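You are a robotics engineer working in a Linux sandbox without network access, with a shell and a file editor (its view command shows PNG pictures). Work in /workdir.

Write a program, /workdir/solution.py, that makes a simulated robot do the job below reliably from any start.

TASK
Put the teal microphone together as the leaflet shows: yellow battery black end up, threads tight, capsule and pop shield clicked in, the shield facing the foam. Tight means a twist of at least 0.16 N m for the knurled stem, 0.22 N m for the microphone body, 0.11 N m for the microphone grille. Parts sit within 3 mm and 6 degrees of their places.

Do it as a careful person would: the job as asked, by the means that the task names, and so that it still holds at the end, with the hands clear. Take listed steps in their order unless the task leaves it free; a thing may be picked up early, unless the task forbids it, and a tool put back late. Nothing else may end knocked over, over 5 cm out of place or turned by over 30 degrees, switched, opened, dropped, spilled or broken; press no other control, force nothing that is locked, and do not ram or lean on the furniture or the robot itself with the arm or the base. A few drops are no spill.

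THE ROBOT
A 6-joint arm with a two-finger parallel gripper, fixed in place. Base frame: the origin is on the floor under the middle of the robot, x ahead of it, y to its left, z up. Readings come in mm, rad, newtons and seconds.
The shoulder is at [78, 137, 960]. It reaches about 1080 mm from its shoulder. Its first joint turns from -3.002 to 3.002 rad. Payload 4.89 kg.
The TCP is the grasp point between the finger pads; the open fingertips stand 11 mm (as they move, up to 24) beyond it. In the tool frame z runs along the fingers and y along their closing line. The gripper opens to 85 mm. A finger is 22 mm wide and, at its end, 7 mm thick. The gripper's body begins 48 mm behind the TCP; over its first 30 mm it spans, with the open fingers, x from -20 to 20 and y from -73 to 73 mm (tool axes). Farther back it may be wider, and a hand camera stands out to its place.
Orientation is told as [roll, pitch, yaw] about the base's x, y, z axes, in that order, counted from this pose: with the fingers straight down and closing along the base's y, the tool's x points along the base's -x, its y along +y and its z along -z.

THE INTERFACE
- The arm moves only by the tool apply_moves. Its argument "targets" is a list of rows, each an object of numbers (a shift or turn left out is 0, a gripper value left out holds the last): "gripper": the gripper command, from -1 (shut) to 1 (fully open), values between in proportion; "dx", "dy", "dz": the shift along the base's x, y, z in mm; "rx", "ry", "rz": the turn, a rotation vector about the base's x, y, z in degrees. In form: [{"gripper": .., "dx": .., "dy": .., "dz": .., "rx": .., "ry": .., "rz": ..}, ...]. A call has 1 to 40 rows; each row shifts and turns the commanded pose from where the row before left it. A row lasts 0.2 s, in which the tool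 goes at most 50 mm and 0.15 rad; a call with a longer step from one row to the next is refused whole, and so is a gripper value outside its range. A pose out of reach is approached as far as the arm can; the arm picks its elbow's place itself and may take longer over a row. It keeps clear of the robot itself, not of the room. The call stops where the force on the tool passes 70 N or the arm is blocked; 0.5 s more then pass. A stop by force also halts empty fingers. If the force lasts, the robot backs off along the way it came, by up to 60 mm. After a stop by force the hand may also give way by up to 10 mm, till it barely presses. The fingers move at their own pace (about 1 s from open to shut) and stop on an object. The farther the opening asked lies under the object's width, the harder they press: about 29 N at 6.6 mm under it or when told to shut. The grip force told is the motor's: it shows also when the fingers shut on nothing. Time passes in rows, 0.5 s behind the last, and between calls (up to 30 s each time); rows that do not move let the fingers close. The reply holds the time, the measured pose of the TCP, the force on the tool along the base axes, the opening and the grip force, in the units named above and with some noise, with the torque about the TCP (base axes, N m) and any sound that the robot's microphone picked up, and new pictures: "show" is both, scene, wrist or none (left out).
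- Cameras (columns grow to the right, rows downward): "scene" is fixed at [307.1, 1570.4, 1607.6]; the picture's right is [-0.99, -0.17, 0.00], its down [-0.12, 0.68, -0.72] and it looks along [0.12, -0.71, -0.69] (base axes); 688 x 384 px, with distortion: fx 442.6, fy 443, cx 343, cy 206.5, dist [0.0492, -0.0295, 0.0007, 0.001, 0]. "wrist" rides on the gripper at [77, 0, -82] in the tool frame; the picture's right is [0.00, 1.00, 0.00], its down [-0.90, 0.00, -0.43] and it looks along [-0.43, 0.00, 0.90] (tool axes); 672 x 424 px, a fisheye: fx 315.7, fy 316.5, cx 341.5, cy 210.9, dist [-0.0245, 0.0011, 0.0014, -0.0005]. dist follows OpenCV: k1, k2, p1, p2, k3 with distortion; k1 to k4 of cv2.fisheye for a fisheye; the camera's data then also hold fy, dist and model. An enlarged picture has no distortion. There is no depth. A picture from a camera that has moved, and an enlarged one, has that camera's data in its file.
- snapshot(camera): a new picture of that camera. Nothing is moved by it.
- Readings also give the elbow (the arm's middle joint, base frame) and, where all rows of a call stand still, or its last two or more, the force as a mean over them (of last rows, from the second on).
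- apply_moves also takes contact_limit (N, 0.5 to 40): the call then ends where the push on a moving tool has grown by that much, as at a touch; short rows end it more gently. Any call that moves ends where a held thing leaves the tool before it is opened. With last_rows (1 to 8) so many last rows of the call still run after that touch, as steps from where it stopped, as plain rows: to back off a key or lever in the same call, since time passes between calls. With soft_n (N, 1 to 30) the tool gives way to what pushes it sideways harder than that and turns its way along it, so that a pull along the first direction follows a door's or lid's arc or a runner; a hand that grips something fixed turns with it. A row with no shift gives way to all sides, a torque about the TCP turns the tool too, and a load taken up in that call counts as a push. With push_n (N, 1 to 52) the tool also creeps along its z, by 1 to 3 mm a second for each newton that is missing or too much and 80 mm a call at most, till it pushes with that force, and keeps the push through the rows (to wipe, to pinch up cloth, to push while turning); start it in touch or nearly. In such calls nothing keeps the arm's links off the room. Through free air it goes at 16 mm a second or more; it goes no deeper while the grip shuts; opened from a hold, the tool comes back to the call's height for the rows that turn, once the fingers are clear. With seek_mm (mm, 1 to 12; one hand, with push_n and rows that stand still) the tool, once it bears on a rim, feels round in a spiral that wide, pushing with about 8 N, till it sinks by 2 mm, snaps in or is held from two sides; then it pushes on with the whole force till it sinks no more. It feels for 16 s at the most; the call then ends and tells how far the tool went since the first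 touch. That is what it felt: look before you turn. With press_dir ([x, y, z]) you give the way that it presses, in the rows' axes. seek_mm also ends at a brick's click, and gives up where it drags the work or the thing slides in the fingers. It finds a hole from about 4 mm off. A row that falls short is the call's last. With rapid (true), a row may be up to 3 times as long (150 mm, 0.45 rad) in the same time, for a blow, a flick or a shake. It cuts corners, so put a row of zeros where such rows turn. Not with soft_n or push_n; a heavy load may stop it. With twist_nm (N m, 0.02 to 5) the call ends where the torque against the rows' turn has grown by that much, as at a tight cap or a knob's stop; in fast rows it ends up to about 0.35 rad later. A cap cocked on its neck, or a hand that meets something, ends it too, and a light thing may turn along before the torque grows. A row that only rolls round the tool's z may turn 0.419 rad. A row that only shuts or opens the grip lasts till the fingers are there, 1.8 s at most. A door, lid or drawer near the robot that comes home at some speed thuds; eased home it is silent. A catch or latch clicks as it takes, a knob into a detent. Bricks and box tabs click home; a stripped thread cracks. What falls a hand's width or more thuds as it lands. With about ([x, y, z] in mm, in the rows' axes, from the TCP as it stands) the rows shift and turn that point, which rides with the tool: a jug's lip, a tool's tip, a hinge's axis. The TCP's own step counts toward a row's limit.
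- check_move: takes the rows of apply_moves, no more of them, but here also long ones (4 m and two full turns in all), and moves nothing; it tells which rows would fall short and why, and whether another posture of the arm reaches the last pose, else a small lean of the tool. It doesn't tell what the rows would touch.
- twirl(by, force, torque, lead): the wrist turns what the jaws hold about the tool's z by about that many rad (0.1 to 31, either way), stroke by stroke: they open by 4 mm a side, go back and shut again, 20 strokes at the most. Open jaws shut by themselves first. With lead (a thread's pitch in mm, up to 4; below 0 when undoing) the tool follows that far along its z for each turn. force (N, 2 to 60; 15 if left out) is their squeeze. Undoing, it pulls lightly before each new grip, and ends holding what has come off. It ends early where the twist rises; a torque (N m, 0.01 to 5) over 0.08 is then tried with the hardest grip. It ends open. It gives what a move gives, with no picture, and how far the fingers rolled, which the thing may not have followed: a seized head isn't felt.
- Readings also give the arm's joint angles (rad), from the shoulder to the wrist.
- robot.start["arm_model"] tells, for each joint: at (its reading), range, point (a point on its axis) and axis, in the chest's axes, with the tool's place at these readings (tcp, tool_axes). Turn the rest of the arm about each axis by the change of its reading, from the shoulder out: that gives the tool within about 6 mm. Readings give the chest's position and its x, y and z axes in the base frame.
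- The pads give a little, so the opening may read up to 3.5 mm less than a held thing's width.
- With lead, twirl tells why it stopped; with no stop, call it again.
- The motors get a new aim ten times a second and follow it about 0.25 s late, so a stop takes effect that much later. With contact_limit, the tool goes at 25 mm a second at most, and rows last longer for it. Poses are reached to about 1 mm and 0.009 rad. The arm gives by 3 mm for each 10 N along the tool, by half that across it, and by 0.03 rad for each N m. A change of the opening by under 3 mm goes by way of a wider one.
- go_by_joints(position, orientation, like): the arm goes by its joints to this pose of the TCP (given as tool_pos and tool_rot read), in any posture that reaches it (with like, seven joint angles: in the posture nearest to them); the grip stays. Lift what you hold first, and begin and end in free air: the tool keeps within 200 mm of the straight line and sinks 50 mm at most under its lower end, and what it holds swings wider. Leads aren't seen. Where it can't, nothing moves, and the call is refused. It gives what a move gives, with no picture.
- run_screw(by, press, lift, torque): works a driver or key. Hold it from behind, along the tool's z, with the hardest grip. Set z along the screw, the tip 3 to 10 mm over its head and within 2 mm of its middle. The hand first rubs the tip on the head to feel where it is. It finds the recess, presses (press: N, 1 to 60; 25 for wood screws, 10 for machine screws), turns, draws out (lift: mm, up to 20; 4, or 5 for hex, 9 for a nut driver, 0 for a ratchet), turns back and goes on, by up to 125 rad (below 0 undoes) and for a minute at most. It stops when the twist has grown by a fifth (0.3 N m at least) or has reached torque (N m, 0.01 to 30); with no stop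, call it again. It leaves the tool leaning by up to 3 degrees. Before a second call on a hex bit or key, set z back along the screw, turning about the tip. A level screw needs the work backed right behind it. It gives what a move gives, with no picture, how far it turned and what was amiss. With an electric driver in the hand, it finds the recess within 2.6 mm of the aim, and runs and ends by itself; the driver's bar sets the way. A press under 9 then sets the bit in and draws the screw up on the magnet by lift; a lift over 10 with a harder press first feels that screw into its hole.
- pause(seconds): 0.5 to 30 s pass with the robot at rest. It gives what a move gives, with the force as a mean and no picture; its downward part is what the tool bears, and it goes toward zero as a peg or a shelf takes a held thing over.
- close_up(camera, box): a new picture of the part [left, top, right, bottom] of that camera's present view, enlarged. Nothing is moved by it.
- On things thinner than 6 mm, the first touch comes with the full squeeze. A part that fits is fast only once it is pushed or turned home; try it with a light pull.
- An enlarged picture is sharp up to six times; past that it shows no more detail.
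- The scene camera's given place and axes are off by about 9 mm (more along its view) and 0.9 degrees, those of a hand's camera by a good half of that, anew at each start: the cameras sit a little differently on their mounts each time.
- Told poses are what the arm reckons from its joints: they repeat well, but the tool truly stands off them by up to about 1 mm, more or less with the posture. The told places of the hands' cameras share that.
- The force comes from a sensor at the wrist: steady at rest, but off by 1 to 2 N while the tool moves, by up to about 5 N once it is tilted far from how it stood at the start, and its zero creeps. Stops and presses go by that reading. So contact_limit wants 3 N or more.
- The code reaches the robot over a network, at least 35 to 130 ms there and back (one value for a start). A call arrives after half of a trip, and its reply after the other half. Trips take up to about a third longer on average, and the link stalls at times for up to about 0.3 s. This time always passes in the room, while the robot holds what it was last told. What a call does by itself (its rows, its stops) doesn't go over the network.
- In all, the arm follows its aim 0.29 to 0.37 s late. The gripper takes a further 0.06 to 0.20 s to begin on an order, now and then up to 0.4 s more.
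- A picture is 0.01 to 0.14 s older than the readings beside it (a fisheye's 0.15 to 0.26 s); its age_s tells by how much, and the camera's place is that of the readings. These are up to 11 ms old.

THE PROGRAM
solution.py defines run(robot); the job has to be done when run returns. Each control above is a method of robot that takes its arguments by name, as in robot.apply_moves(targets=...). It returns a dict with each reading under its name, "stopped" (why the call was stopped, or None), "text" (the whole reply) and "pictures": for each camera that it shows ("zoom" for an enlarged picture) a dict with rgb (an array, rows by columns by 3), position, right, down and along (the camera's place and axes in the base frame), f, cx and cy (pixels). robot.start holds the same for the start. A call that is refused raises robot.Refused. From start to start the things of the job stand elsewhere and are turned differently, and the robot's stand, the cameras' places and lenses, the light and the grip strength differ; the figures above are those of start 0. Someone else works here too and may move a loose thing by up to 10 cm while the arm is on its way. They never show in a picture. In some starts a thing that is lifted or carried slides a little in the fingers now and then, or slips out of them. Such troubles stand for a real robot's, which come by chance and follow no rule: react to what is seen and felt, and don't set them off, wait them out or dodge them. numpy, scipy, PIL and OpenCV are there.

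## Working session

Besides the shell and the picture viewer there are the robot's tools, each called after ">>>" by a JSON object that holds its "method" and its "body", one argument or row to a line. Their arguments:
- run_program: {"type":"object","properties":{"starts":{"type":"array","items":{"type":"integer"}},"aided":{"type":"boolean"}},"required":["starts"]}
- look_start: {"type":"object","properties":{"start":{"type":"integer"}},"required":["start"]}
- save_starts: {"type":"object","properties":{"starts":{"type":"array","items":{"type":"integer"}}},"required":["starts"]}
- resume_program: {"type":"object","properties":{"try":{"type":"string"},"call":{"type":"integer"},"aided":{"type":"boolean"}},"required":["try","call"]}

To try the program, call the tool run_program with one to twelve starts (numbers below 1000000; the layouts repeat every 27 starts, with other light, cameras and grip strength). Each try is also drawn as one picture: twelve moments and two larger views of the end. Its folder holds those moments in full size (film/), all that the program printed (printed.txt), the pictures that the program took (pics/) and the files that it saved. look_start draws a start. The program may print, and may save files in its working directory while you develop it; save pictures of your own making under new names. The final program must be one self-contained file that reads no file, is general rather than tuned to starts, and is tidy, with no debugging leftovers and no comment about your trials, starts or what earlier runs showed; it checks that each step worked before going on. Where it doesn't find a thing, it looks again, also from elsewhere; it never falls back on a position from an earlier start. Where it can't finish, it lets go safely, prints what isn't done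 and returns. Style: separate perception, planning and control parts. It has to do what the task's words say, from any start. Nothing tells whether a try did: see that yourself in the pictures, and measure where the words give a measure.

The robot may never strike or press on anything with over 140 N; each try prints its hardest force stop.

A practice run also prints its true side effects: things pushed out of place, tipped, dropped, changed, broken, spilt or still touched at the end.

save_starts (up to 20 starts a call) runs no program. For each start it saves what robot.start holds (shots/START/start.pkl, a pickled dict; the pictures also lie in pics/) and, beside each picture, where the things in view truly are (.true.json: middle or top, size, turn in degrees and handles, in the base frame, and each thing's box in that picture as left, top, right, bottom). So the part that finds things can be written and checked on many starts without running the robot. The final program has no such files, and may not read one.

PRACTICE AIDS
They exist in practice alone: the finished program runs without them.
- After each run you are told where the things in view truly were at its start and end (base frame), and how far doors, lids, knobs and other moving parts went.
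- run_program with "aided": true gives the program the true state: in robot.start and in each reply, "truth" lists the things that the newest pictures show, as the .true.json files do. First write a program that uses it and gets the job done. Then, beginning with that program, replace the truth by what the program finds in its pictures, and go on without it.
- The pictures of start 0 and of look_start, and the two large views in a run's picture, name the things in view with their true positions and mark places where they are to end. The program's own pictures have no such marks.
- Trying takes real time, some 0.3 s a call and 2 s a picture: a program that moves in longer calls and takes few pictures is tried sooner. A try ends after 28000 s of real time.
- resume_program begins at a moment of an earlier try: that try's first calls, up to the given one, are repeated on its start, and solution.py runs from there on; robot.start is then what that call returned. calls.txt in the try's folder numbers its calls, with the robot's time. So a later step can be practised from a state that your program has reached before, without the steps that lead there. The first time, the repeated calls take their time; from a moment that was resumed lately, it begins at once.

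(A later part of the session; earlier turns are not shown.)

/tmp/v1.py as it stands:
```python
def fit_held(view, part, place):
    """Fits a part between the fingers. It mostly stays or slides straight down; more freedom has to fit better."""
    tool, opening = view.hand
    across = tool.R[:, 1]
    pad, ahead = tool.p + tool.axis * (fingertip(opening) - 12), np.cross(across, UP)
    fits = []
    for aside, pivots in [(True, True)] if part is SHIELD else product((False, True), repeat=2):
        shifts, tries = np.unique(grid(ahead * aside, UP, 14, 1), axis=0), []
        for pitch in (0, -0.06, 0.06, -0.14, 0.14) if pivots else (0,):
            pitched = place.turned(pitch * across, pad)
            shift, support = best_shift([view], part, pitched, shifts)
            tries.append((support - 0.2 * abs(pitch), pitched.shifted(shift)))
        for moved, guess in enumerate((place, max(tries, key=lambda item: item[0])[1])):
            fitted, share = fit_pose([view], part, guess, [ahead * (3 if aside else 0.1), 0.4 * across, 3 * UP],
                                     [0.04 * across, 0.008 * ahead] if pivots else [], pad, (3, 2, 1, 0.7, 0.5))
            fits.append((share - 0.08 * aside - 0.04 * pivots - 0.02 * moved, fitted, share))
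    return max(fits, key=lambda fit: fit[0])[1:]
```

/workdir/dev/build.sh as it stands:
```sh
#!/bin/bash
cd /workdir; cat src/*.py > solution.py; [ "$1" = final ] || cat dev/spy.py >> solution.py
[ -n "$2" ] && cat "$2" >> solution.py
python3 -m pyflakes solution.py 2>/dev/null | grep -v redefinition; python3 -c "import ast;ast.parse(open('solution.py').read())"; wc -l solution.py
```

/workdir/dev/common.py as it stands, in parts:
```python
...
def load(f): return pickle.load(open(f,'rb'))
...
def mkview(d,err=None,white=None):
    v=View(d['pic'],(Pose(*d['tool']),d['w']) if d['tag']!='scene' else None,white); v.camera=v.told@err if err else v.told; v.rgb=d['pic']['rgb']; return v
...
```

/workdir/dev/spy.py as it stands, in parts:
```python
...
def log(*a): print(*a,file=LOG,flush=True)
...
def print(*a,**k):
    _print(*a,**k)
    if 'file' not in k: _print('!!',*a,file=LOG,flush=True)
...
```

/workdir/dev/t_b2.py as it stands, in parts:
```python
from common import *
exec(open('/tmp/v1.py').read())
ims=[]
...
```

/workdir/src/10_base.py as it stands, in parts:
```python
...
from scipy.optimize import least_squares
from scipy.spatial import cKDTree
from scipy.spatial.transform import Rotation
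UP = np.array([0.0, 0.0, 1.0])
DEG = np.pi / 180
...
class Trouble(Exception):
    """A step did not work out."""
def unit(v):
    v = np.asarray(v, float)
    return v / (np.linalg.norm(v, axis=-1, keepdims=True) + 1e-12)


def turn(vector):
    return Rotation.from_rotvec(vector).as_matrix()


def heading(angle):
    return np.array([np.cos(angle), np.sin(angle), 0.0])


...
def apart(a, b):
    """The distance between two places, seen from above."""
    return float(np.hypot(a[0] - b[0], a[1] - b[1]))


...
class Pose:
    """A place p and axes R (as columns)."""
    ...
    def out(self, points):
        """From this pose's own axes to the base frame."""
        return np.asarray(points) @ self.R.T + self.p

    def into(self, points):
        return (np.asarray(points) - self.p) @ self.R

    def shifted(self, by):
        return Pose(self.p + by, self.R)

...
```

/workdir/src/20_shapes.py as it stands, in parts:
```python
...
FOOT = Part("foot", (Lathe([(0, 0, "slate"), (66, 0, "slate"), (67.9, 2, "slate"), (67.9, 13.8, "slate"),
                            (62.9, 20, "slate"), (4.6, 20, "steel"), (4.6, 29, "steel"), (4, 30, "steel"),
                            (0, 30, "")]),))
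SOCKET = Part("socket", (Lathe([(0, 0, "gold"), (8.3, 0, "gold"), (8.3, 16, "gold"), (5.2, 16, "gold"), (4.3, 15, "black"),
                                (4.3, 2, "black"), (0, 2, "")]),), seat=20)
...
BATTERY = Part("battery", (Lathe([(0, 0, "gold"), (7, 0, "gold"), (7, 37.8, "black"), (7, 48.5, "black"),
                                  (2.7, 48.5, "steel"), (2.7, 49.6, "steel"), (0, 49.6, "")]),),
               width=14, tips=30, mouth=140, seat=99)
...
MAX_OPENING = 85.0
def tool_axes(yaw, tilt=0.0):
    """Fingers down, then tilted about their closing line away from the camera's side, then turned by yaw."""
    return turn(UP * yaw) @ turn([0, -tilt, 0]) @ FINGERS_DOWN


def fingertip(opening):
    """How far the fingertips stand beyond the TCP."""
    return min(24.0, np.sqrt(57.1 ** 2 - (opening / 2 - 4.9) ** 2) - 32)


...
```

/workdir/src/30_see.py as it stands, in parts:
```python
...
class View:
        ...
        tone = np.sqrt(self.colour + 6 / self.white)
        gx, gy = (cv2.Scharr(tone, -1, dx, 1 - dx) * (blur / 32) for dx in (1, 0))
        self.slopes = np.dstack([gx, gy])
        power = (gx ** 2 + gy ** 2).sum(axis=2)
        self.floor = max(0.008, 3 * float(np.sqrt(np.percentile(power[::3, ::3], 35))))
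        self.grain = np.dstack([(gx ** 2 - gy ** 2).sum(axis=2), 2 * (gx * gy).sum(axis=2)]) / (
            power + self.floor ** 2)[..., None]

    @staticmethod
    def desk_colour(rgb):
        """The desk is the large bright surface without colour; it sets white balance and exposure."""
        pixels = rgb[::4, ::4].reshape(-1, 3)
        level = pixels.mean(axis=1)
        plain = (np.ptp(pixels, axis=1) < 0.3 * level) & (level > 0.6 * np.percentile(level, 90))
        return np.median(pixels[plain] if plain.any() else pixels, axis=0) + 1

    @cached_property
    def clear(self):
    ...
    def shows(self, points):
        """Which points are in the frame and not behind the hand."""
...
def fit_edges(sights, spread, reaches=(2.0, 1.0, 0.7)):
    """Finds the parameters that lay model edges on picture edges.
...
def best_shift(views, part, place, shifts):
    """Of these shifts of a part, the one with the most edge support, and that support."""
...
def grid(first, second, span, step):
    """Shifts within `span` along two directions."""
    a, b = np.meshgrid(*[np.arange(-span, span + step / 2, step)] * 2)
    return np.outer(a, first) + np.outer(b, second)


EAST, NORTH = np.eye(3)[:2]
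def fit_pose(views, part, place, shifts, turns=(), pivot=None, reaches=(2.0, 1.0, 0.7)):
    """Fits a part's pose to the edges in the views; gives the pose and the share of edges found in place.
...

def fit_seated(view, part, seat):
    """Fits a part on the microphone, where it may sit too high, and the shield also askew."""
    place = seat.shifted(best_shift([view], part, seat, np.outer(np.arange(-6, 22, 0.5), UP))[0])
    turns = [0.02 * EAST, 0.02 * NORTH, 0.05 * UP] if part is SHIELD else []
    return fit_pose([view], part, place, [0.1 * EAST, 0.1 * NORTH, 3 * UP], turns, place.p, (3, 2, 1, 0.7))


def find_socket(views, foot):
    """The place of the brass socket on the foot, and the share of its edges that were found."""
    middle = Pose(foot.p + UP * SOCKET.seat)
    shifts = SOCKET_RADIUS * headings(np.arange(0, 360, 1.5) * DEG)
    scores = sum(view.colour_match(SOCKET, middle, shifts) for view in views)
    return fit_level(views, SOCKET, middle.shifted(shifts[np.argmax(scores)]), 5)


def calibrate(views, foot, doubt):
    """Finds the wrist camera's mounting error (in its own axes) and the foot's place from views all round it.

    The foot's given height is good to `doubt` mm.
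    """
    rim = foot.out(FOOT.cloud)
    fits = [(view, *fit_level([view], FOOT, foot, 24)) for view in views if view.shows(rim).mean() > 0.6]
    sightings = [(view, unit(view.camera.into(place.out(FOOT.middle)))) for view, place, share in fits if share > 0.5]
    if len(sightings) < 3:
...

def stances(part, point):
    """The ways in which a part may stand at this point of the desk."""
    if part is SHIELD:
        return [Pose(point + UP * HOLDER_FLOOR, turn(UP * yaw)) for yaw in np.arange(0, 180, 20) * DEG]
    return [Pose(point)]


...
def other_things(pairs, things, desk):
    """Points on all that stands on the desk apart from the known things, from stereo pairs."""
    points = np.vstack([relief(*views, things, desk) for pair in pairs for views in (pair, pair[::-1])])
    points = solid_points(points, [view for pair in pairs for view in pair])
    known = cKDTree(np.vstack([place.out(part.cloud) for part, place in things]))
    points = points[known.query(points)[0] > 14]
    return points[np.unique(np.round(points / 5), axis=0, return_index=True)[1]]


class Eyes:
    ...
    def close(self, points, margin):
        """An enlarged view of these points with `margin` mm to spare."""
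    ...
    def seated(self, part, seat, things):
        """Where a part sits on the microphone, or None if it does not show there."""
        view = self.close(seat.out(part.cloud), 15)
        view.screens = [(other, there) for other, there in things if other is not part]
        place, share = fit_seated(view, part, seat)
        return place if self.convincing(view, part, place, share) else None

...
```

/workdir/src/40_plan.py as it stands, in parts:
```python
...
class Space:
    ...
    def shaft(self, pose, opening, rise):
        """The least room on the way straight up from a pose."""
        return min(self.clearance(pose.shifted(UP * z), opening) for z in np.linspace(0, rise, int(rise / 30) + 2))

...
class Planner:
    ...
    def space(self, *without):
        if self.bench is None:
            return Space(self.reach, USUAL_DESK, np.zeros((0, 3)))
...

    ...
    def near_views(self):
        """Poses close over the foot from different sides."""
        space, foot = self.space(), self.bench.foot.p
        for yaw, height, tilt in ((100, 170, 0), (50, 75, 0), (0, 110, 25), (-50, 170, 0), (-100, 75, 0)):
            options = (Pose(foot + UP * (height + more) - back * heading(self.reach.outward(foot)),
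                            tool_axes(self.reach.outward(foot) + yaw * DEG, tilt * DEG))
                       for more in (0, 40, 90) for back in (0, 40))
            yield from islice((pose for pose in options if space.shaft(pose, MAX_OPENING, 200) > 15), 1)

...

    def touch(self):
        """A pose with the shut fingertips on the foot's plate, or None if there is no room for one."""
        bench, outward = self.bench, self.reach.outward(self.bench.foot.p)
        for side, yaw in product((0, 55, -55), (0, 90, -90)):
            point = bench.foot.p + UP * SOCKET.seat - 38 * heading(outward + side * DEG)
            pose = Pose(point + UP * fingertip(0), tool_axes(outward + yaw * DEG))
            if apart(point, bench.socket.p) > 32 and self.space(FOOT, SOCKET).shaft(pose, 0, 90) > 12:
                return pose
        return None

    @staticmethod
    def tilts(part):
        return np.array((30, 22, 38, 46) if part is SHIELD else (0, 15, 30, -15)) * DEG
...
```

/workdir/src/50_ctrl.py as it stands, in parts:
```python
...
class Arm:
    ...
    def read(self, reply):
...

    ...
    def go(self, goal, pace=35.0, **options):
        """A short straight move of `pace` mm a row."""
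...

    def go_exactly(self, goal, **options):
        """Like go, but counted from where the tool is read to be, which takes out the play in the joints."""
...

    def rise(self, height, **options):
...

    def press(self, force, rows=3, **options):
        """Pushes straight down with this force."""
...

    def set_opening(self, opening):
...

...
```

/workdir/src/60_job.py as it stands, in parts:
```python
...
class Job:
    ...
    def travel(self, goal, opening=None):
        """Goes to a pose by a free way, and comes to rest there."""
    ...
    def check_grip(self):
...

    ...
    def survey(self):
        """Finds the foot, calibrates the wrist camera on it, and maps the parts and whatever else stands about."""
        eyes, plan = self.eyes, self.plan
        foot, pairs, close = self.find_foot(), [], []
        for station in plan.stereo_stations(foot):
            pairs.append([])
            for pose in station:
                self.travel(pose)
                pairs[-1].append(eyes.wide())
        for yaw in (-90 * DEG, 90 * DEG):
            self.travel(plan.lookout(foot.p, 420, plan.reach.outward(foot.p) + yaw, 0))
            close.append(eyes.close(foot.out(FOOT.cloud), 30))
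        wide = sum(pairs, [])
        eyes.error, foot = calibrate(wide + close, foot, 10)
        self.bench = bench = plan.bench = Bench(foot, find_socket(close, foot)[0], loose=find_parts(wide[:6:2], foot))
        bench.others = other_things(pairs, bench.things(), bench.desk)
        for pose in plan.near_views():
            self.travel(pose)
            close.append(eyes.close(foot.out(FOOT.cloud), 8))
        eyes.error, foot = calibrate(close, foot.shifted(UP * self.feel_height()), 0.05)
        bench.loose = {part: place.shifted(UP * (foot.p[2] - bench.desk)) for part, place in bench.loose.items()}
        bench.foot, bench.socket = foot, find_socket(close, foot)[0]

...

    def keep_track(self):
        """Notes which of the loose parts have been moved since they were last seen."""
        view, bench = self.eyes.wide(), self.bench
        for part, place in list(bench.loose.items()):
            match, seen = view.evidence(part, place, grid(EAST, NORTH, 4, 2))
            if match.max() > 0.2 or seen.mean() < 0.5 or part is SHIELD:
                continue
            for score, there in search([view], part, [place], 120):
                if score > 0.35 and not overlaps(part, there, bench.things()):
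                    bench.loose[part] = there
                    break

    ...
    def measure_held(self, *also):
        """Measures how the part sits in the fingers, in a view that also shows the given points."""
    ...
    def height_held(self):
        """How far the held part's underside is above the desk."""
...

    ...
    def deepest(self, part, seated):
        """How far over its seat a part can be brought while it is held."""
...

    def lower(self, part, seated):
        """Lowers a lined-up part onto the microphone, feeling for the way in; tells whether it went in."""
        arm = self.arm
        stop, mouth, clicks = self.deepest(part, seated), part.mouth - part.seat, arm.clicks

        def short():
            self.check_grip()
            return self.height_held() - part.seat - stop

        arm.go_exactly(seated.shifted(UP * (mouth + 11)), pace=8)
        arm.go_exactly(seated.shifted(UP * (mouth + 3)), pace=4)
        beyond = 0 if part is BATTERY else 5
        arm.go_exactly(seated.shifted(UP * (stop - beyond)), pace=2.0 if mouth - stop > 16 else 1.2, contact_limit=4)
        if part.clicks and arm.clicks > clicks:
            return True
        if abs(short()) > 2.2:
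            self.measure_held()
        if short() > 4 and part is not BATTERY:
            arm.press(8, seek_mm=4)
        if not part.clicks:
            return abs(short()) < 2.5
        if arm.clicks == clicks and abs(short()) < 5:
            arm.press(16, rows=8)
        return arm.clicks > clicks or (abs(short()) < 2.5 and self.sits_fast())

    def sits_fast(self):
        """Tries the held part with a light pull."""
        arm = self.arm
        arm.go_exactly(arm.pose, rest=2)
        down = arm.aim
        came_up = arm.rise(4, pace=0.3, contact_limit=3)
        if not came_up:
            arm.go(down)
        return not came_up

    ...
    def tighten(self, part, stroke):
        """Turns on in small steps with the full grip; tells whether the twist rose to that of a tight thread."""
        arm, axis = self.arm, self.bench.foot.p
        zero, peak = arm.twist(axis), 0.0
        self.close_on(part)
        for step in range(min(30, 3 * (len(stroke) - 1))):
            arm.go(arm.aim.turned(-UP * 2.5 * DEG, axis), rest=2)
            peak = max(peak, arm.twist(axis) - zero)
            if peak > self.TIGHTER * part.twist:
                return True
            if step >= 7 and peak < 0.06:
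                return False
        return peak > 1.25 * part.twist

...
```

```bash
cd /workdir; cat > dev/ed.py <<'EOF'
def sub(f,a,b):
    f='/workdir/src/'+f if '/' not in f else f
    s=open(f).read(); assert s.count(a)==1,(f,a,s.count(a)); open(f,'w').write(s.replace(a,b))
def between(f,a,b,new):
    f='/workdir/src/'+f if '/' not in f else f
    s=open(f).read(); assert s.count(a)==1,(f,a,s.count(a)); i=s.index(a); j=s.index(b,i+1); open(f,'w').write(s[:i]+new+s[j:])
EOF
python3 - <<'EOF'
exec(open('/workdir/dev/ed.py').read())
between('30_see.py','def fit_held(','def fit_seated(',open('/tmp/v1.py').read()+'\n\n')
between('30_see.py','def calibrate(','def stances(','''def sight_foot(view, foot):
    """The direction, in the camera's own axes, in which the foot shows near this place; None if it does not."""
    if view.shows(foot.out(FOOT.cloud)).mean() < 0.6:
        return None
    ray = unit(foot.p - view.camera.p)
    guesses = [foot.shifted(ray * depth) for depth in (0, -7, 7)]
    shift, _, guess = max(((*best_shift([view], FOOT, guess, grid(EAST, NORTH, 24, 1)), guess) for guess in guesses),
                          key=lambda item: item[1])
    place, share = fit_pose([view], FOOT, guess.shifted(shift), 3 * np.eye(3))
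    return unit(view.camera.into(place.out(FOOT.middle))) if share > 0.5 else None


def calibrate(views, foot, doubt):
    """Finds the wrist camera's mounting error (in its own axes) and the foot's place from views all round it.

    The foot's given height is good to `doubt` mm.
    """
    sightings = [(view, ray) for view in views if (ray := sight_foot(view, foot)) is not None]
    if len(sightings) < 3 or sightings[-1][0] is not views[-1]:
        raise Trouble("the foot does not show where it was")

    def unpack(x):
        return Pose(x[:3], turn(x[3:6])), foot.shifted(x[6:])

    def gaps(x):
        error, place = unpack(x)
        return np.array([unit((view.told @ error).into(place.out(FOOT.middle))) - ray for view, ray in sightings])

    def sights(x):
        error, place = unpack(rough + x)
        return [(view, view.told @ error, FOOT, place) for view, _ in sightings]

    spread = np.array([4, 4, 4, 0.008, 0.008, 0.008, 15, 15, doubt])
    rough = least_squares(lambda x: np.r_[gaps(x * spread).ravel() / 0.002, x], np.zeros(9), loss="soft_l1").x * spread
    if np.abs(gaps(rough)).max() > 0.02:
        raise Trouble("the foot has moved between two pictures")
    error, place = unpack(rough + fit_edges(sights, spread, (2.5, 1.5, 1.0, 0.7))[0])
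    for view in views:
        view.camera = view.told @ error
    return error, place


''')
sub('30_see.py','''    return points[np.unique(np.round(points / 5), axis=0, return_index=True)[1]]
''','''    points = points[np.unique(np.round(points / 5), axis=0, return_index=True)[1]]
    tree = cKDTree(points)
    groups = connected_components(tree.sparse_distance_matrix(tree, 20), directed=False)[1]
    return points[np.bincount(groups)[groups] >= 14]
''')
sub('10_base.py','from scipy.spatial import cKDTree','from scipy.sparse.csgraph import connected_components\nfrom scipy.spatial import cKDTree')
sub('40_plan.py','''                       for more in (0, 40, 90) for back in (0, 40))
            yield from islice((pose for pose in options if space.shaft(pose, MAX_OPENING, 200) > 15), 1)''','''                       for more in (0, 40, 90) for back in (0, 30, 60, 90, 120))
            yield from islice((pose for pose in options if space.shaft(pose, MAX_OPENING, 90) > 15), 1)''')
between('40_plan.py','    def touch(self)','    @staticmethod\n    def tilts','''    def touch(self):
        """A pose with the shut fingertips on the foot's plate, or None if there is no room for one."""
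        bench, outward = self.bench, self.reach.outward(self.bench.foot.p)
        for tilt, side, yaw in product((0, 8 * DEG, 16 * DEG), (0, 55, -55), (0, 90, -90)):
            point = bench.foot.p + UP * SOCKET.seat - 38 * heading(outward + side * DEG)
            axes = tool_axes(outward + yaw * DEG, tilt)
            pose = Pose(point + UP * 11 * np.sin(tilt) - axes[:, 2] * fingertip(0), axes)
            if apart(point, bench.socket.p) > 32 and self.space(FOOT, SOCKET).shaft(pose, 0, 70) > 12:
                return pose
        return None

''')
between('60_job.py','        eyes.error, foot = calibrate(close, foot.shifted','    def keep_track','''        eyes.error, bench.foot = calibrate(close, foot, 10)
        felt = bench.foot.shifted(UP * self.feel_height())
        close.append(eyes.close(bench.foot.out(FOOT.cloud), 8))
        eyes.error, bench.foot = calibrate(close, felt, 0.05)
        bench.socket = find_socket(close, bench.foot)[0]
        bench.loose = {part: place.shifted(UP * (bench.desk - foot.p[2])) for part, place in bench.loose.items()}

    def feel_height(self):
        """Touches the foot with the fingertips; gives how much higher it stands than it was seen."""
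        arm, touch = self.arm, self.plan.touch()
        if touch is None:
            return 0.0
        self.travel(touch.shifted(UP * 70), 0)
        arm.set_opening(0)
        arm.go_exactly(touch.shifted(UP * 12), pace=5, contact_limit=6)
        if arm.stopped or arm.go(touch.shifted(-UP * 12), pace=0.8, contact_limit=3):
            raise Trouble("the foot is not where it was seen")
        higher = arm.pose.p[2] - touch.p[2]
        arm.rise(20, pace=10)
        arm.rise(50, opening=MAX_OPENING, rest=6)
        return higher

''')
between('60_job.py','    def lower(self','    def sits_fast','''    def lower(self, part, seated):
        """Lowers a lined-up part onto the microphone, feeling for the way in; tells whether it went in."""
        arm = self.arm
        stop, mouth, clicks = self.deepest(part, seated), part.mouth - part.seat, arm.clicks

        def short():
            self.check_grip()
            return self.height_held() - part.seat - stop

        arm.go_exactly(seated.shifted(UP * (mouth + 11)), pace=8)
        arm.go_exactly(seated.shifted(UP * (mouth + 3)), pace=4)
        beyond = 0 if part is BATTERY else 8
        arm.go_exactly(seated.shifted(UP * (stop - beyond)), pace=2.0 if mouth - stop > 16 else 1.2, contact_limit=4)
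        if part.clicks and arm.clicks > clicks:
            return True
        if abs(short()) > 2.2:
            self.measure_held()
        if part is BATTERY:
            if self.height_held() > part.mouth - 12:
                arm.press(5, seek_mm=3)
                self.check_grip()
                self.measure_held()
            return self.height_held() < part.mouth - 12
        if short() > (4 if part.clicks else 2.2):
            arm.press(8, seek_mm=4)
        if not part.clicks:
            return abs(short()) < 2.5
        if arm.clicks == clicks and abs(short()) < 6:
            arm.press(16, rows=8)
        return arm.clicks > clicks or (abs(short()) < 4 and self.sits_fast())

''')
sub('60_job.py',"if step >= 7 and peak < 0.06:","if step >= 7 and peak < 0.085:")
EOF
cat > dev/t_cal2.py <<'EOF'
from common import *
import re
_ls=least_squares
def least_squares(f,*a,**k):
    r=_ls(f,*a,**k); print('   gaps',(np.abs(r.fun[:-9]).reshape(-1,3).max(1)*2).round(1)); return r
import common; common.least_squares=least_squares
for r in sorted(glob.glob('/workdir/runs/012_*'))[int(sys.argv[1])::2]:
    L=open(r+'/log.txt').read().split('> feel_height')[0]
    ns=[int(n) for n in re.findall(r'#(\d+) close_up',L)]; ws=[int(n) for n in re.findall(r'#(\d+) snapshot',L)][1:]
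    D=[load(r+'/p%03d.pkl'%n) for n in ns]; W=[load(r+'/p%03d.pkl'%n) for n in ws]
    c=D[0]['truth']['round microphone foot']['centre']; V=[mkview(d,None,d['white']) for d in D]; WV=[mkview(d,None,d['white']) for d in W]
    foot=Pose(np.array([c[0]+4,c[1]-5,760.])); t=time.time()
    try:
        e,foot=calibrate(WV+V[:2],foot,10); print(r[-8:],len(V),'first',(foot.p-[c[0],c[1],760]).round(1),e.p.round(1),round(time.time()-t))
        for v in V: v.camera=v.told@e
        e,foot=calibrate(V,foot,10); print('  second',(foot.p-[c[0],c[1],760]).round(1),e.p.round(1))
        e,foot=calibrate(V,Pose(np.r_[foot.p[:2],759.8]),.05); print('  third',(foot.p-[c[0],c[1],760]).round(1),e.p.round(1),round(time.time()-t))
    except Trouble as x: print(r,x)
EOF
cd dev; (OMP_NUM_THREADS=1 python3 t_cal2.py 0 > o0.txt 2>&1 & OMP_NUM_THREADS=1 python3 t_cal2.py 1 > o1.txt 2>&1; wait); cat o0.txt o1.txt
```

```text
   gaps [0.3 0.3 0.8 0.4 0.4 0.7 0.5]
2_start0 7 first [-0.6 -0.3  3.5] [ 0.4  0.6 -1.3] 2
   gaps [0.5 0.7 1.4 0.9 0.4 0.8 0.7]
  second [-0.6 -0.2 -0.4] [ 1.4 -0.4  2.7]
   gaps [0.6 0.7 1.3 0.9 0.4 0.8 0.7]
  third [-0.6 -0.2 -0.2] [ 1.4 -0.3  2.6] 4
   gaps [2.1 0.9 0.4 0.7 0.9 0.5 0.1 0.4 3.8 0.2 0.3 0.5 2.6 1.6]
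_start11 3 first [ 0.3 -0.7 -2.1] [-1.5 -0.2  9.5] 3
   gaps [0.2 0.2 0. ]
  second [ 2.7 -1.   6.1] [-4.2  8.   0.7]
/workdir/runs/012_start11 the foot does not show where it was
   gaps [0.5 0.6 3.9 1.1 0.6 0.2 0.9 1. ]
2_start2 7 first [-0.9 -0.3  5.5] [-0.1 -1.4 -6.6] 2
   gaps [0.9 0.8 0.2 0.8 0.1 0.9 0.4]
  second [-0.7 -0.2  0.1] [ 0.4 -3.  -1.3]
   gaps [0.9 0.8 0.1 0.8 0.2 0.8 0.4]
  third [-0.7 -0.1 -0.2] [ 0.4 -3.2 -1.2] 4
   gaps [0.8 0.6 0.8 1.1 0.6 0.6 1.7 1.3]
2_start1 7 first [ 0.4 -0.8  6.8] [ 0.9  8.2 -7.6] 2
   gaps [0.4 0.4 0.2 0.3 0.2 0.2 0.2]
  second [ 0.5 -0.8  0.9] [ 2.7  6.4 -2. ]
   gaps [0.4 0.4 0.4 0.3 0.6 0.2 0.2]
  third [ 0.5 -0.8 -0.1] [ 2.8  5.9 -1.1] 4
   gaps [0.2 0.2 0.4 0.5 0.4 0.5 0.7 0.5]
_start13 7 first [ 0.  -0.5  3.8] [-2.9  1.4 -0.7] 2
   gaps [0.7 0.3 0.1 1.1 1.6 0.3 0.4]
  second [ 0.1 -0.7 -1. ] [-1.8  0.1  3.7]
   gaps [0.7 0.4 0.1 0.9 1.5 0.3 0.4]
  third [ 0.1 -0.7 -0.3] [-2.   0.5  3.2] 4
   gaps [0.3 0.3 0.6 0.5 0.4 0.4 0.4 0.6 0.6 0.4 2.1 1.6]
2_start4 5 first [ 0.3 -0.6 -1. ] [-1.3 -3.4  8. ] 2
/workdir/runs/012_start4 the foot does not show where it was
```

```bash
cd /workdir; sed -i 's/np.abs(gaps(rough)).max() > 0.02/np.abs(gaps(rough)).max() > 0.012/' src/30_see.py; dev/build.sh; cat > dev/sm.sh <<'EOF'
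#!/bin/bash
# summary of a run's log
cd /workdir; for r in "$@"; do echo "== $r"; grep -h '^!!\|< tighten\|< lower\|sits_fast\|< foot_turn [-1-9]\|< stroke tilt [1-9]\|< feel\|   foot \[\|> find\|> follow\|seek_mm\|push_n\|thud\|crack' $r/log.txt | sed -E "s/ cpu.*//; s/array//g; s/np.True_|True/T/; s/np.False_|False/F/; s/ +/ /g; s/[()',]//g; s/< //; s/lower T h /L/; s/ ?#[0-9]+ t[0-9]+ rows[0-9]+ (\{[^}]*\}).* w [0-9.]+ [0-9.]+/\1/" | cut -c1-160 | tr '\n' ';'; echo; done
EOF
chmod +x dev/sm.sh
```

```text
1688 solution.py
```

>>> {"method": "run_program", "body": {
  "starts": [0,3,5,8,11,12,13],
  "aided": true
}}

```text
start 0: the program ran to its end; ended at 818 s after 377 calls; force stops 0; side effects: none; picture: runs/013_start0/film.png
truly, at the start (base frame, mm): round microphone foot middle [482.0, 604.0, 778.0], turned -50.0 degrees; shock mount middle [571.0, 710.0, 771.0], turned -146.0 degrees; yellow battery middle [641.0, 395.0, 785.0], turned 2.0 degrees; foam cover middle [360.0, 765.0, 789.0], turned 146.0 degrees; knurled stem middle [629.0, 641.0, 787.0], turned 12.0 degrees; microphone body middle [304.0, 704.0, 801.0], turned 100.0 degrees; microphone capsule middle [591.0, 442.0, 777.0], turned -72.0 degrees; microphone grille middle [437.0, 807.0, 785.0], turned -150.0 degrees; pop shield middle [733.0, 474.0, 855.0], turned 30.0 degrees
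truly, at the end (base frame, mm): round microphone foot middle [482.0, 603.0, 778.0], turned -50.0 degrees; shock mount middle [481.0, 604.0, 831.0], turned -153.0 degrees; foam cover middle [481.0, 603.0, 930.0], turned 93.0 degrees; knurled stem middle [482.0, 603.0, 807.0], turned -36.0 degrees; microphone body middle [482.0, 603.0, 865.0], turned 55.0 degrees; pop shield middle [515.0, 563.0, 871.0], turned -50.0 degrees
truly, parts that move: racing game case lid turns from 0 (shut) to 115 (open) degrees: 115 at the start, 115 to 115 on the way, 115 at the end; puzzle game case lid turns from 0 (shut) to 115 (open) degrees: 108 at the start, 108 to 108 on the way, 108 at the end
knurled stem: it is not to be seen in the fingers
knurled stem: it is not to be seen in the fingers
knurled stem: it is not to be seen in the fingers
The microphone is assembled.
clock 818 calls 377 cpu 145 rss 625

start 3: the program ran to its end; ended at 683 s after 307 calls; force stops 0; side effects: none; picture: runs/013_start3/film.png
truly, at the start (base frame, mm): round microphone foot middle [521.0, 685.0, 778.0], turned -131.0 degrees; shock mount middle [442.0, 531.0, 771.0], turned 50.0 degrees; yellow battery middle [566.0, 425.0, 785.0], turned -129.0 degrees; foam cover middle [273.0, 779.0, 789.0], turned -157.0 degrees; knurled stem middle [540.0, 508.0, 787.0], turned -54.0 degrees; microphone body middle [351.0, 725.0, 801.0], turned 156.0 degrees; microphone capsule middle [399.0, 652.0, 777.0], turned 159.0 degrees; microphone grille middle [423.0, 817.0, 785.0], turned -41.0 degrees; pop shield middle [674.0, 547.0, 855.0], turned 72.0 degrees
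truly, at the end (base frame, mm): round microphone foot middle [521.0, 686.0, 778.0], turned -131.0 degrees; shock mount middle [521.0, 687.0, 831.0], turned 43.0 degrees; foam cover middle [520.0, 686.0, 930.0], turned 168.0 degrees; knurled stem middle [521.0, 686.0, 807.0], turned -45.0 degrees; microphone body middle [521.0, 686.0, 865.0], turned 127.0 degrees; pop shield middle [487.0, 647.0, 871.0], turned -132.0 degrees; usb stick middle [608.0, 764.0, 764.0], turned -25.0 degrees; wooden parts holder middle [663.0, 524.0, 770.0], turned -18.0 degrees; marker pen middle [717.0, 647.0, 769.0], turned -37.0 degrees
truly, parts that move: racing game case lid turns from 0 (shut) to 115 (open) degrees: 115 at the start, 115 to 115 on the way, 115 at the end; puzzle game case lid turns from 0 (shut) to 115 (open) degrees: 108 at the start, 108 to 108 on the way, 108 at the end
The microphone is assembled.
clock 683 calls 307 cpu 110 rss 546

start 5: the program ran to its end; ended at 755 s after 332 calls; force stops 0; side effects: none; picture: runs/013_start5/film.png
truly, at the start (base frame, mm): round microphone foot middle [484.0, 619.0, 778.0], turned 65.0 degrees; shock mount middle [573.0, 492.0, 771.0], turned 36.0 degrees; yellow battery middle [709.0, 393.0, 785.0], turned 82.0 degrees; foam cover middle [346.0, 696.0, 789.0], turned -66.0 degrees; knurled stem middle [319.0, 596.0, 787.0], turned 73.0 degrees; microphone body middle [385.0, 537.0, 801.0], turned -58.0 degrees; microphone capsule middle [826.0, 373.0, 777.0], turned 68.0 degrees; microphone grille middle [418.0, 740.0, 785.0], turned -60.0 degrees; pop shield middle [701.0, 484.0, 855.0], turned 50.0 degrees
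truly, at the end (base frame, mm): round microphone foot middle [484.0, 619.0, 778.0], turned 64.0 degrees; shock mount middle [484.0, 619.0, 831.0], turned 55.0 degrees; foam cover middle [484.0, 619.0, 930.0], turned -79.0 degrees; knurled stem middle [484.0, 619.0, 807.0], turned 38.0 degrees; microphone body middle [484.0, 619.0, 865.0], turned -79.0 degrees; pop shield middle [507.0, 666.0, 871.0], turned 64.0 degrees; usb stick middle [643.0, 658.0, 764.0], turned -25.0 degrees; wooden parts holder middle [682.0, 467.0, 770.0], turned -40.0 degrees
truly, parts that move: racing game case lid turns from 0 (shut) to 115 (open) degrees: 115 at the start, 115 to 115 on the way, 115 at the end; puzzle game case lid turns from 0 (shut) to 115 (open) degrees: 108 at the start, 108 to 108 on the way, 108 at the end
body: it slipped out of the fingers
The microphone is assembled.
clock 755 calls 332 cpu 138 rss 597

start 8: the program ran to its end; ended at 732 s after 323 calls; force stops 0; side effects: none; picture: runs/013_start8/film.png
truly, at the start (base frame, mm): round microphone foot middle [486.0, 605.0, 778.0], turned -46.0 degrees; shock mount middle [589.0, 488.0, 771.0], turned -67.0 degrees; yellow battery middle [670.0, 347.0, 785.0], turned 72.0 degrees; foam cover middle [321.0, 657.0, 789.0], turned -133.0 degrees; knurled stem middle [524.0, 431.0, 787.0], turned -162.0 degrees; microphone body middle [358.0, 797.0, 801.0], turned 89.0 degrees; microphone capsule middle [337.0, 557.0, 777.0], turned 47.0 degrees; microphone grille middle [387.0, 706.0, 785.0], turned 166.0 degrees; pop shield middle [663.0, 401.0, 855.0], turned 59.0 degrees
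truly, at the end (base frame, mm): round microphone foot middle [487.0, 606.0, 778.0], turned -47.0 degrees; shock mount middle [487.0, 606.0, 831.0], turned -86.0 degrees; foam cover middle [487.0, 606.0, 930.0], turned -146.0 degrees; knurled stem middle [487.0, 606.0, 807.0], turned 154.0 degrees; microphone body middle [487.0, 606.0, 865.0], turned -30.0 degrees; pop shield middle [522.0, 568.0, 871.0], turned 134.0 degrees; usb stick middle [643.0, 658.0, 764.0], turned -25.0 degrees; wooden parts holder middle [646.0, 381.0, 770.0], turned -31.0 degrees
truly, parts that move: racing game case lid turns from 0 (shut) to 115 (open) degrees: 115 at the start, 115 to 115 on the way, 115 at the end; puzzle game case lid turns from 0 (shut) to 115 (open) degrees: 108 at the start, 108 to 108 on the way, 108 at the end
The microphone is assembled.
clock 732 calls 323 cpu 131 rss 607

start 11: the program ran to its end; ended at 413 s after 348 calls; force stops 0; side effects: none; picture: runs/013_start11/film.png
truly, at the start (base frame, mm): round microphone foot middle [519.0, 791.0, 778.0], turned -133.0 degrees; shock mount middle [650.0, 709.0, 771.0], turned -49.0 degrees; yellow battery middle [645.0, 633.0, 785.0], turned -173.0 degrees; foam cover middle [384.0, 868.0, 789.0], turned 33.0 degrees; knurled stem middle [610.0, 501.0, 787.0], turned -113.0 degrees; microphone body middle [539.0, 623.0, 801.0], turned 118.0 degrees; microphone capsule middle [617.0, 564.0, 777.0], turned 53.0 degrees; microphone grille middle [428.0, 703.0, 785.0], turned -32.0 degrees; pop shield middle [733.0, 551.0, 855.0], turned 50.0 degrees
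truly, at the end (base frame, mm): round microphone foot middle [519.0, 791.0, 778.0], turned -133.0 degrees; shock mount middle [650.0, 709.0, 771.0], turned -49.0 degrees; yellow battery middle [645.0, 633.0, 785.0], turned -173.0 degrees; foam cover middle [384.0, 868.0, 789.0], turned 33.0 degrees; knurled stem middle [638.0, 466.0, 773.0], turned -154.0 degrees; microphone body middle [539.0, 623.0, 801.0], turned 118.0 degrees; microphone capsule middle [617.0, 564.0, 777.0], turned 53.0 degrees; microphone grille middle [428.0, 703.0, 785.0], turned -32.0 degrees; pop shield middle [733.0, 551.0, 855.0], turned 50.0 degrees
knurled stem: it slipped out of the fingers
knurled stem: it is nowhere to be seen
knurled stem: it is nowhere to be seen
knurled stem: it is nowhere to be seen
knurled stem: it is nowhere to be seen
Stopped. Not mounted: knurled stem, shock mount, body, battery, capsule, grille, foam cover, pop shield.
clock 413 calls 348 cpu 147 rss 568

start 12: the program ran to its end; ended at 687 s after 303 calls; force stops 0; side effects: none; picture: runs/013_start12/film.png
truly, at the start (base frame, mm): round microphone foot middle [492.0, 660.0, 778.0], turned 142.0 degrees; shock mount middle [577.0, 547.0, 771.0], turned -2.0 degrees; yellow battery middle [720.0, 394.0, 785.0], turned 80.0 degrees; foam cover middle [394.0, 801.0, 789.0], turned 37.0 degrees; knurled stem middle [354.0, 611.0, 787.0], turned -5.0 degrees; microphone body middle [369.0, 708.0, 801.0], turned 2.0 degrees; microphone capsule middle [558.0, 414.0, 777.0], turned -125.0 degrees; microphone grille middle [413.0, 566.0, 785.0], turned 158.0 degrees; pop shield middle [669.0, 494.0, 855.0], turned 63.0 degrees
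truly, at the end (base frame, mm): round microphone foot middle [493.0, 660.0, 778.0], turned 142.0 degrees; shock mount middle [493.0, 660.0, 831.0], turned 24.0 degrees; foam cover middle [492.0, 660.0, 930.0], turned -15.0 degrees; knurled stem middle [493.0, 660.0, 807.0], turned -109.0 degrees; microphone body middle [493.0, 660.0, 865.0], turned -26.0 degrees; pop shield middle [452.0, 693.0, 871.0], turned 141.0 degrees; wooden parts holder middle [654.0, 473.0, 770.0], turned -27.0 degrees; usb stick middle [679.0, 693.0, 764.0], turned -25.0 degrees
truly, parts that move: racing game case lid turns from 0 (shut) to 115 (open) degrees: 115 at the start, 115 to 115 on the way, 115 at the end; puzzle game case lid turns from 0 (shut) to 115 (open) degrees: 108 at the start, 108 to 108 on the way, 108 at the end
The microphone is assembled.
clock 687 calls 303 cpu 127 rss 628

start 13: the program ran to its end; ended at 805 s after 356 calls; force stops 0; side effects: none; picture: runs/013_start13/film.png
truly, at the start (base frame, mm): round microphone foot middle [410.0, 715.0, 778.0], turned -42.0 degrees; shock mount middle [559.0, 650.0, 771.0], turned 101.0 degrees; yellow battery middle [334.0, 623.0, 785.0], turned -153.0 degrees; foam cover middle [328.0, 908.0, 789.0], turned -61.0 degrees; knurled stem middle [254.0, 769.0, 787.0], turned -141.0 degrees; microphone body middle [243.0, 839.0, 801.0], turned 35.0 degrees; microphone capsule middle [480.0, 799.0, 777.0], turned 75.0 degrees; microphone grille middle [335.0, 809.0, 785.0], turned -131.0 degrees; pop shield middle [582.0, 528.0, 855.0], turned 63.0 degrees; wooden parts holder middle [568.0, 507.0, 770.0], turned -26.0 degrees
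truly, at the end (base frame, mm): round microphone foot middle [329.0, 711.0, 778.0], turned -42.0 degrees; shock mount middle [329.0, 711.0, 831.0], turned 108.0 degrees; foam cover middle [330.0, 711.0, 930.0], turned -72.0 degrees; knurled stem middle [329.0, 711.0, 807.0], turned -148.0 degrees; microphone body middle [329.0, 711.0, 865.0], turned -5.0 degrees; pop shield middle [367.0, 676.0, 871.0], turned 138.0 degrees
truly, parts that move: racing game case lid turns from 0 (shut) to 115 (open) degrees: 115 at the start, 115 to 115 on the way, 115 at the end; puzzle game case lid turns from 0 (shut) to 115 (open) degrees: 108 at the start, 108 to 108 on the way, 108 at the end
looking round: the foot does not show where it was
The microphone is assembled.
clock 805 calls 356 cpu 212 rss 610
```

```bash
cd /workdir; ls; ls runs | tail -20; wc -l src/*; cat dev/sm.sh; cat dev/lg.sh; cat dev/build.sh
```

```text
dev
pics
runs
shots
solution.py
src
start0
009_start2
009_start4
009_start6
009_start9
010_start2
010_start7
011_start7
012_start0
012_start1
012_start11
012_start13
012_start2
012_start4
013_start0
013_start11
013_start12
013_start13
013_start3
013_start5
013_start8
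   92 src/10_base.py
  180 src/20_shapes.py
  507 src/30_see.py
  284 src/40_plan.py
   77 src/50_ctrl.py
  465 src/60_job.py
 1605 total
#!/bin/bash
# summary of a run's log
cd /workdir; for r in "$@"; do echo "== $r"; grep -h '^!!\|< tighten\|< lower\|sits_fast\|< foot_turn [-1-9]\|< stroke tilt [1-9]\|< feel\|   foot \[\|> find\|> follow\|seek_mm\|push_n\|thud\|crack' $r/log.txt | sed -E "s/ cpu.*//; s/array//g; s/np.True_|True/T/; s/np.False_|False/F/; s/ +/ /g; s/[()',]//g; s/< //; s/lower T h /L/; s/ ?#[0-9]+ t[0-9]+ rows[0-9]+ (\{[^}]*\}).* w [0-9.]+ [0-9.]+/\1/" | cut -c1-160 | tr '\n' ';'; echo; done
#!/bin/bash
# usage: lg.sh run from to [all]
sed -n "/$2/,/$3/p" /workdir/runs/$1/log.txt | { [ "$4" = all ] && cat || grep -v '^    #.*rows[0-9]* *\[' ; } | grep -v -e '^> ' -e 'close_up$' -e 'snapshot$' | sed -E "s/ cpu [0-9]+//; s/stopped in row ([0-9]+): the force on the tool changed.*the measured pose/TOUCH\1/; s/; the commanded pose is now the measured pose//; s/'name.*'centre'//; s/'size.*'yaw'//; s/  +/ /g; s/'//g" | cut -c1-${W:-170}
#!/bin/bash
cd /workdir; cat src/*.py > solution.py; [ "$1" = final ] || cat dev/spy.py >> solution.py
[ -n "$2" ] && cat "$2" >> solution.py
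python3 -m pyflakes solution.py 2>/dev/null | grep -v redefinition; python3 -c "import ast;ast.parse(open('solution.py').read())"; wc -l solution.py
```

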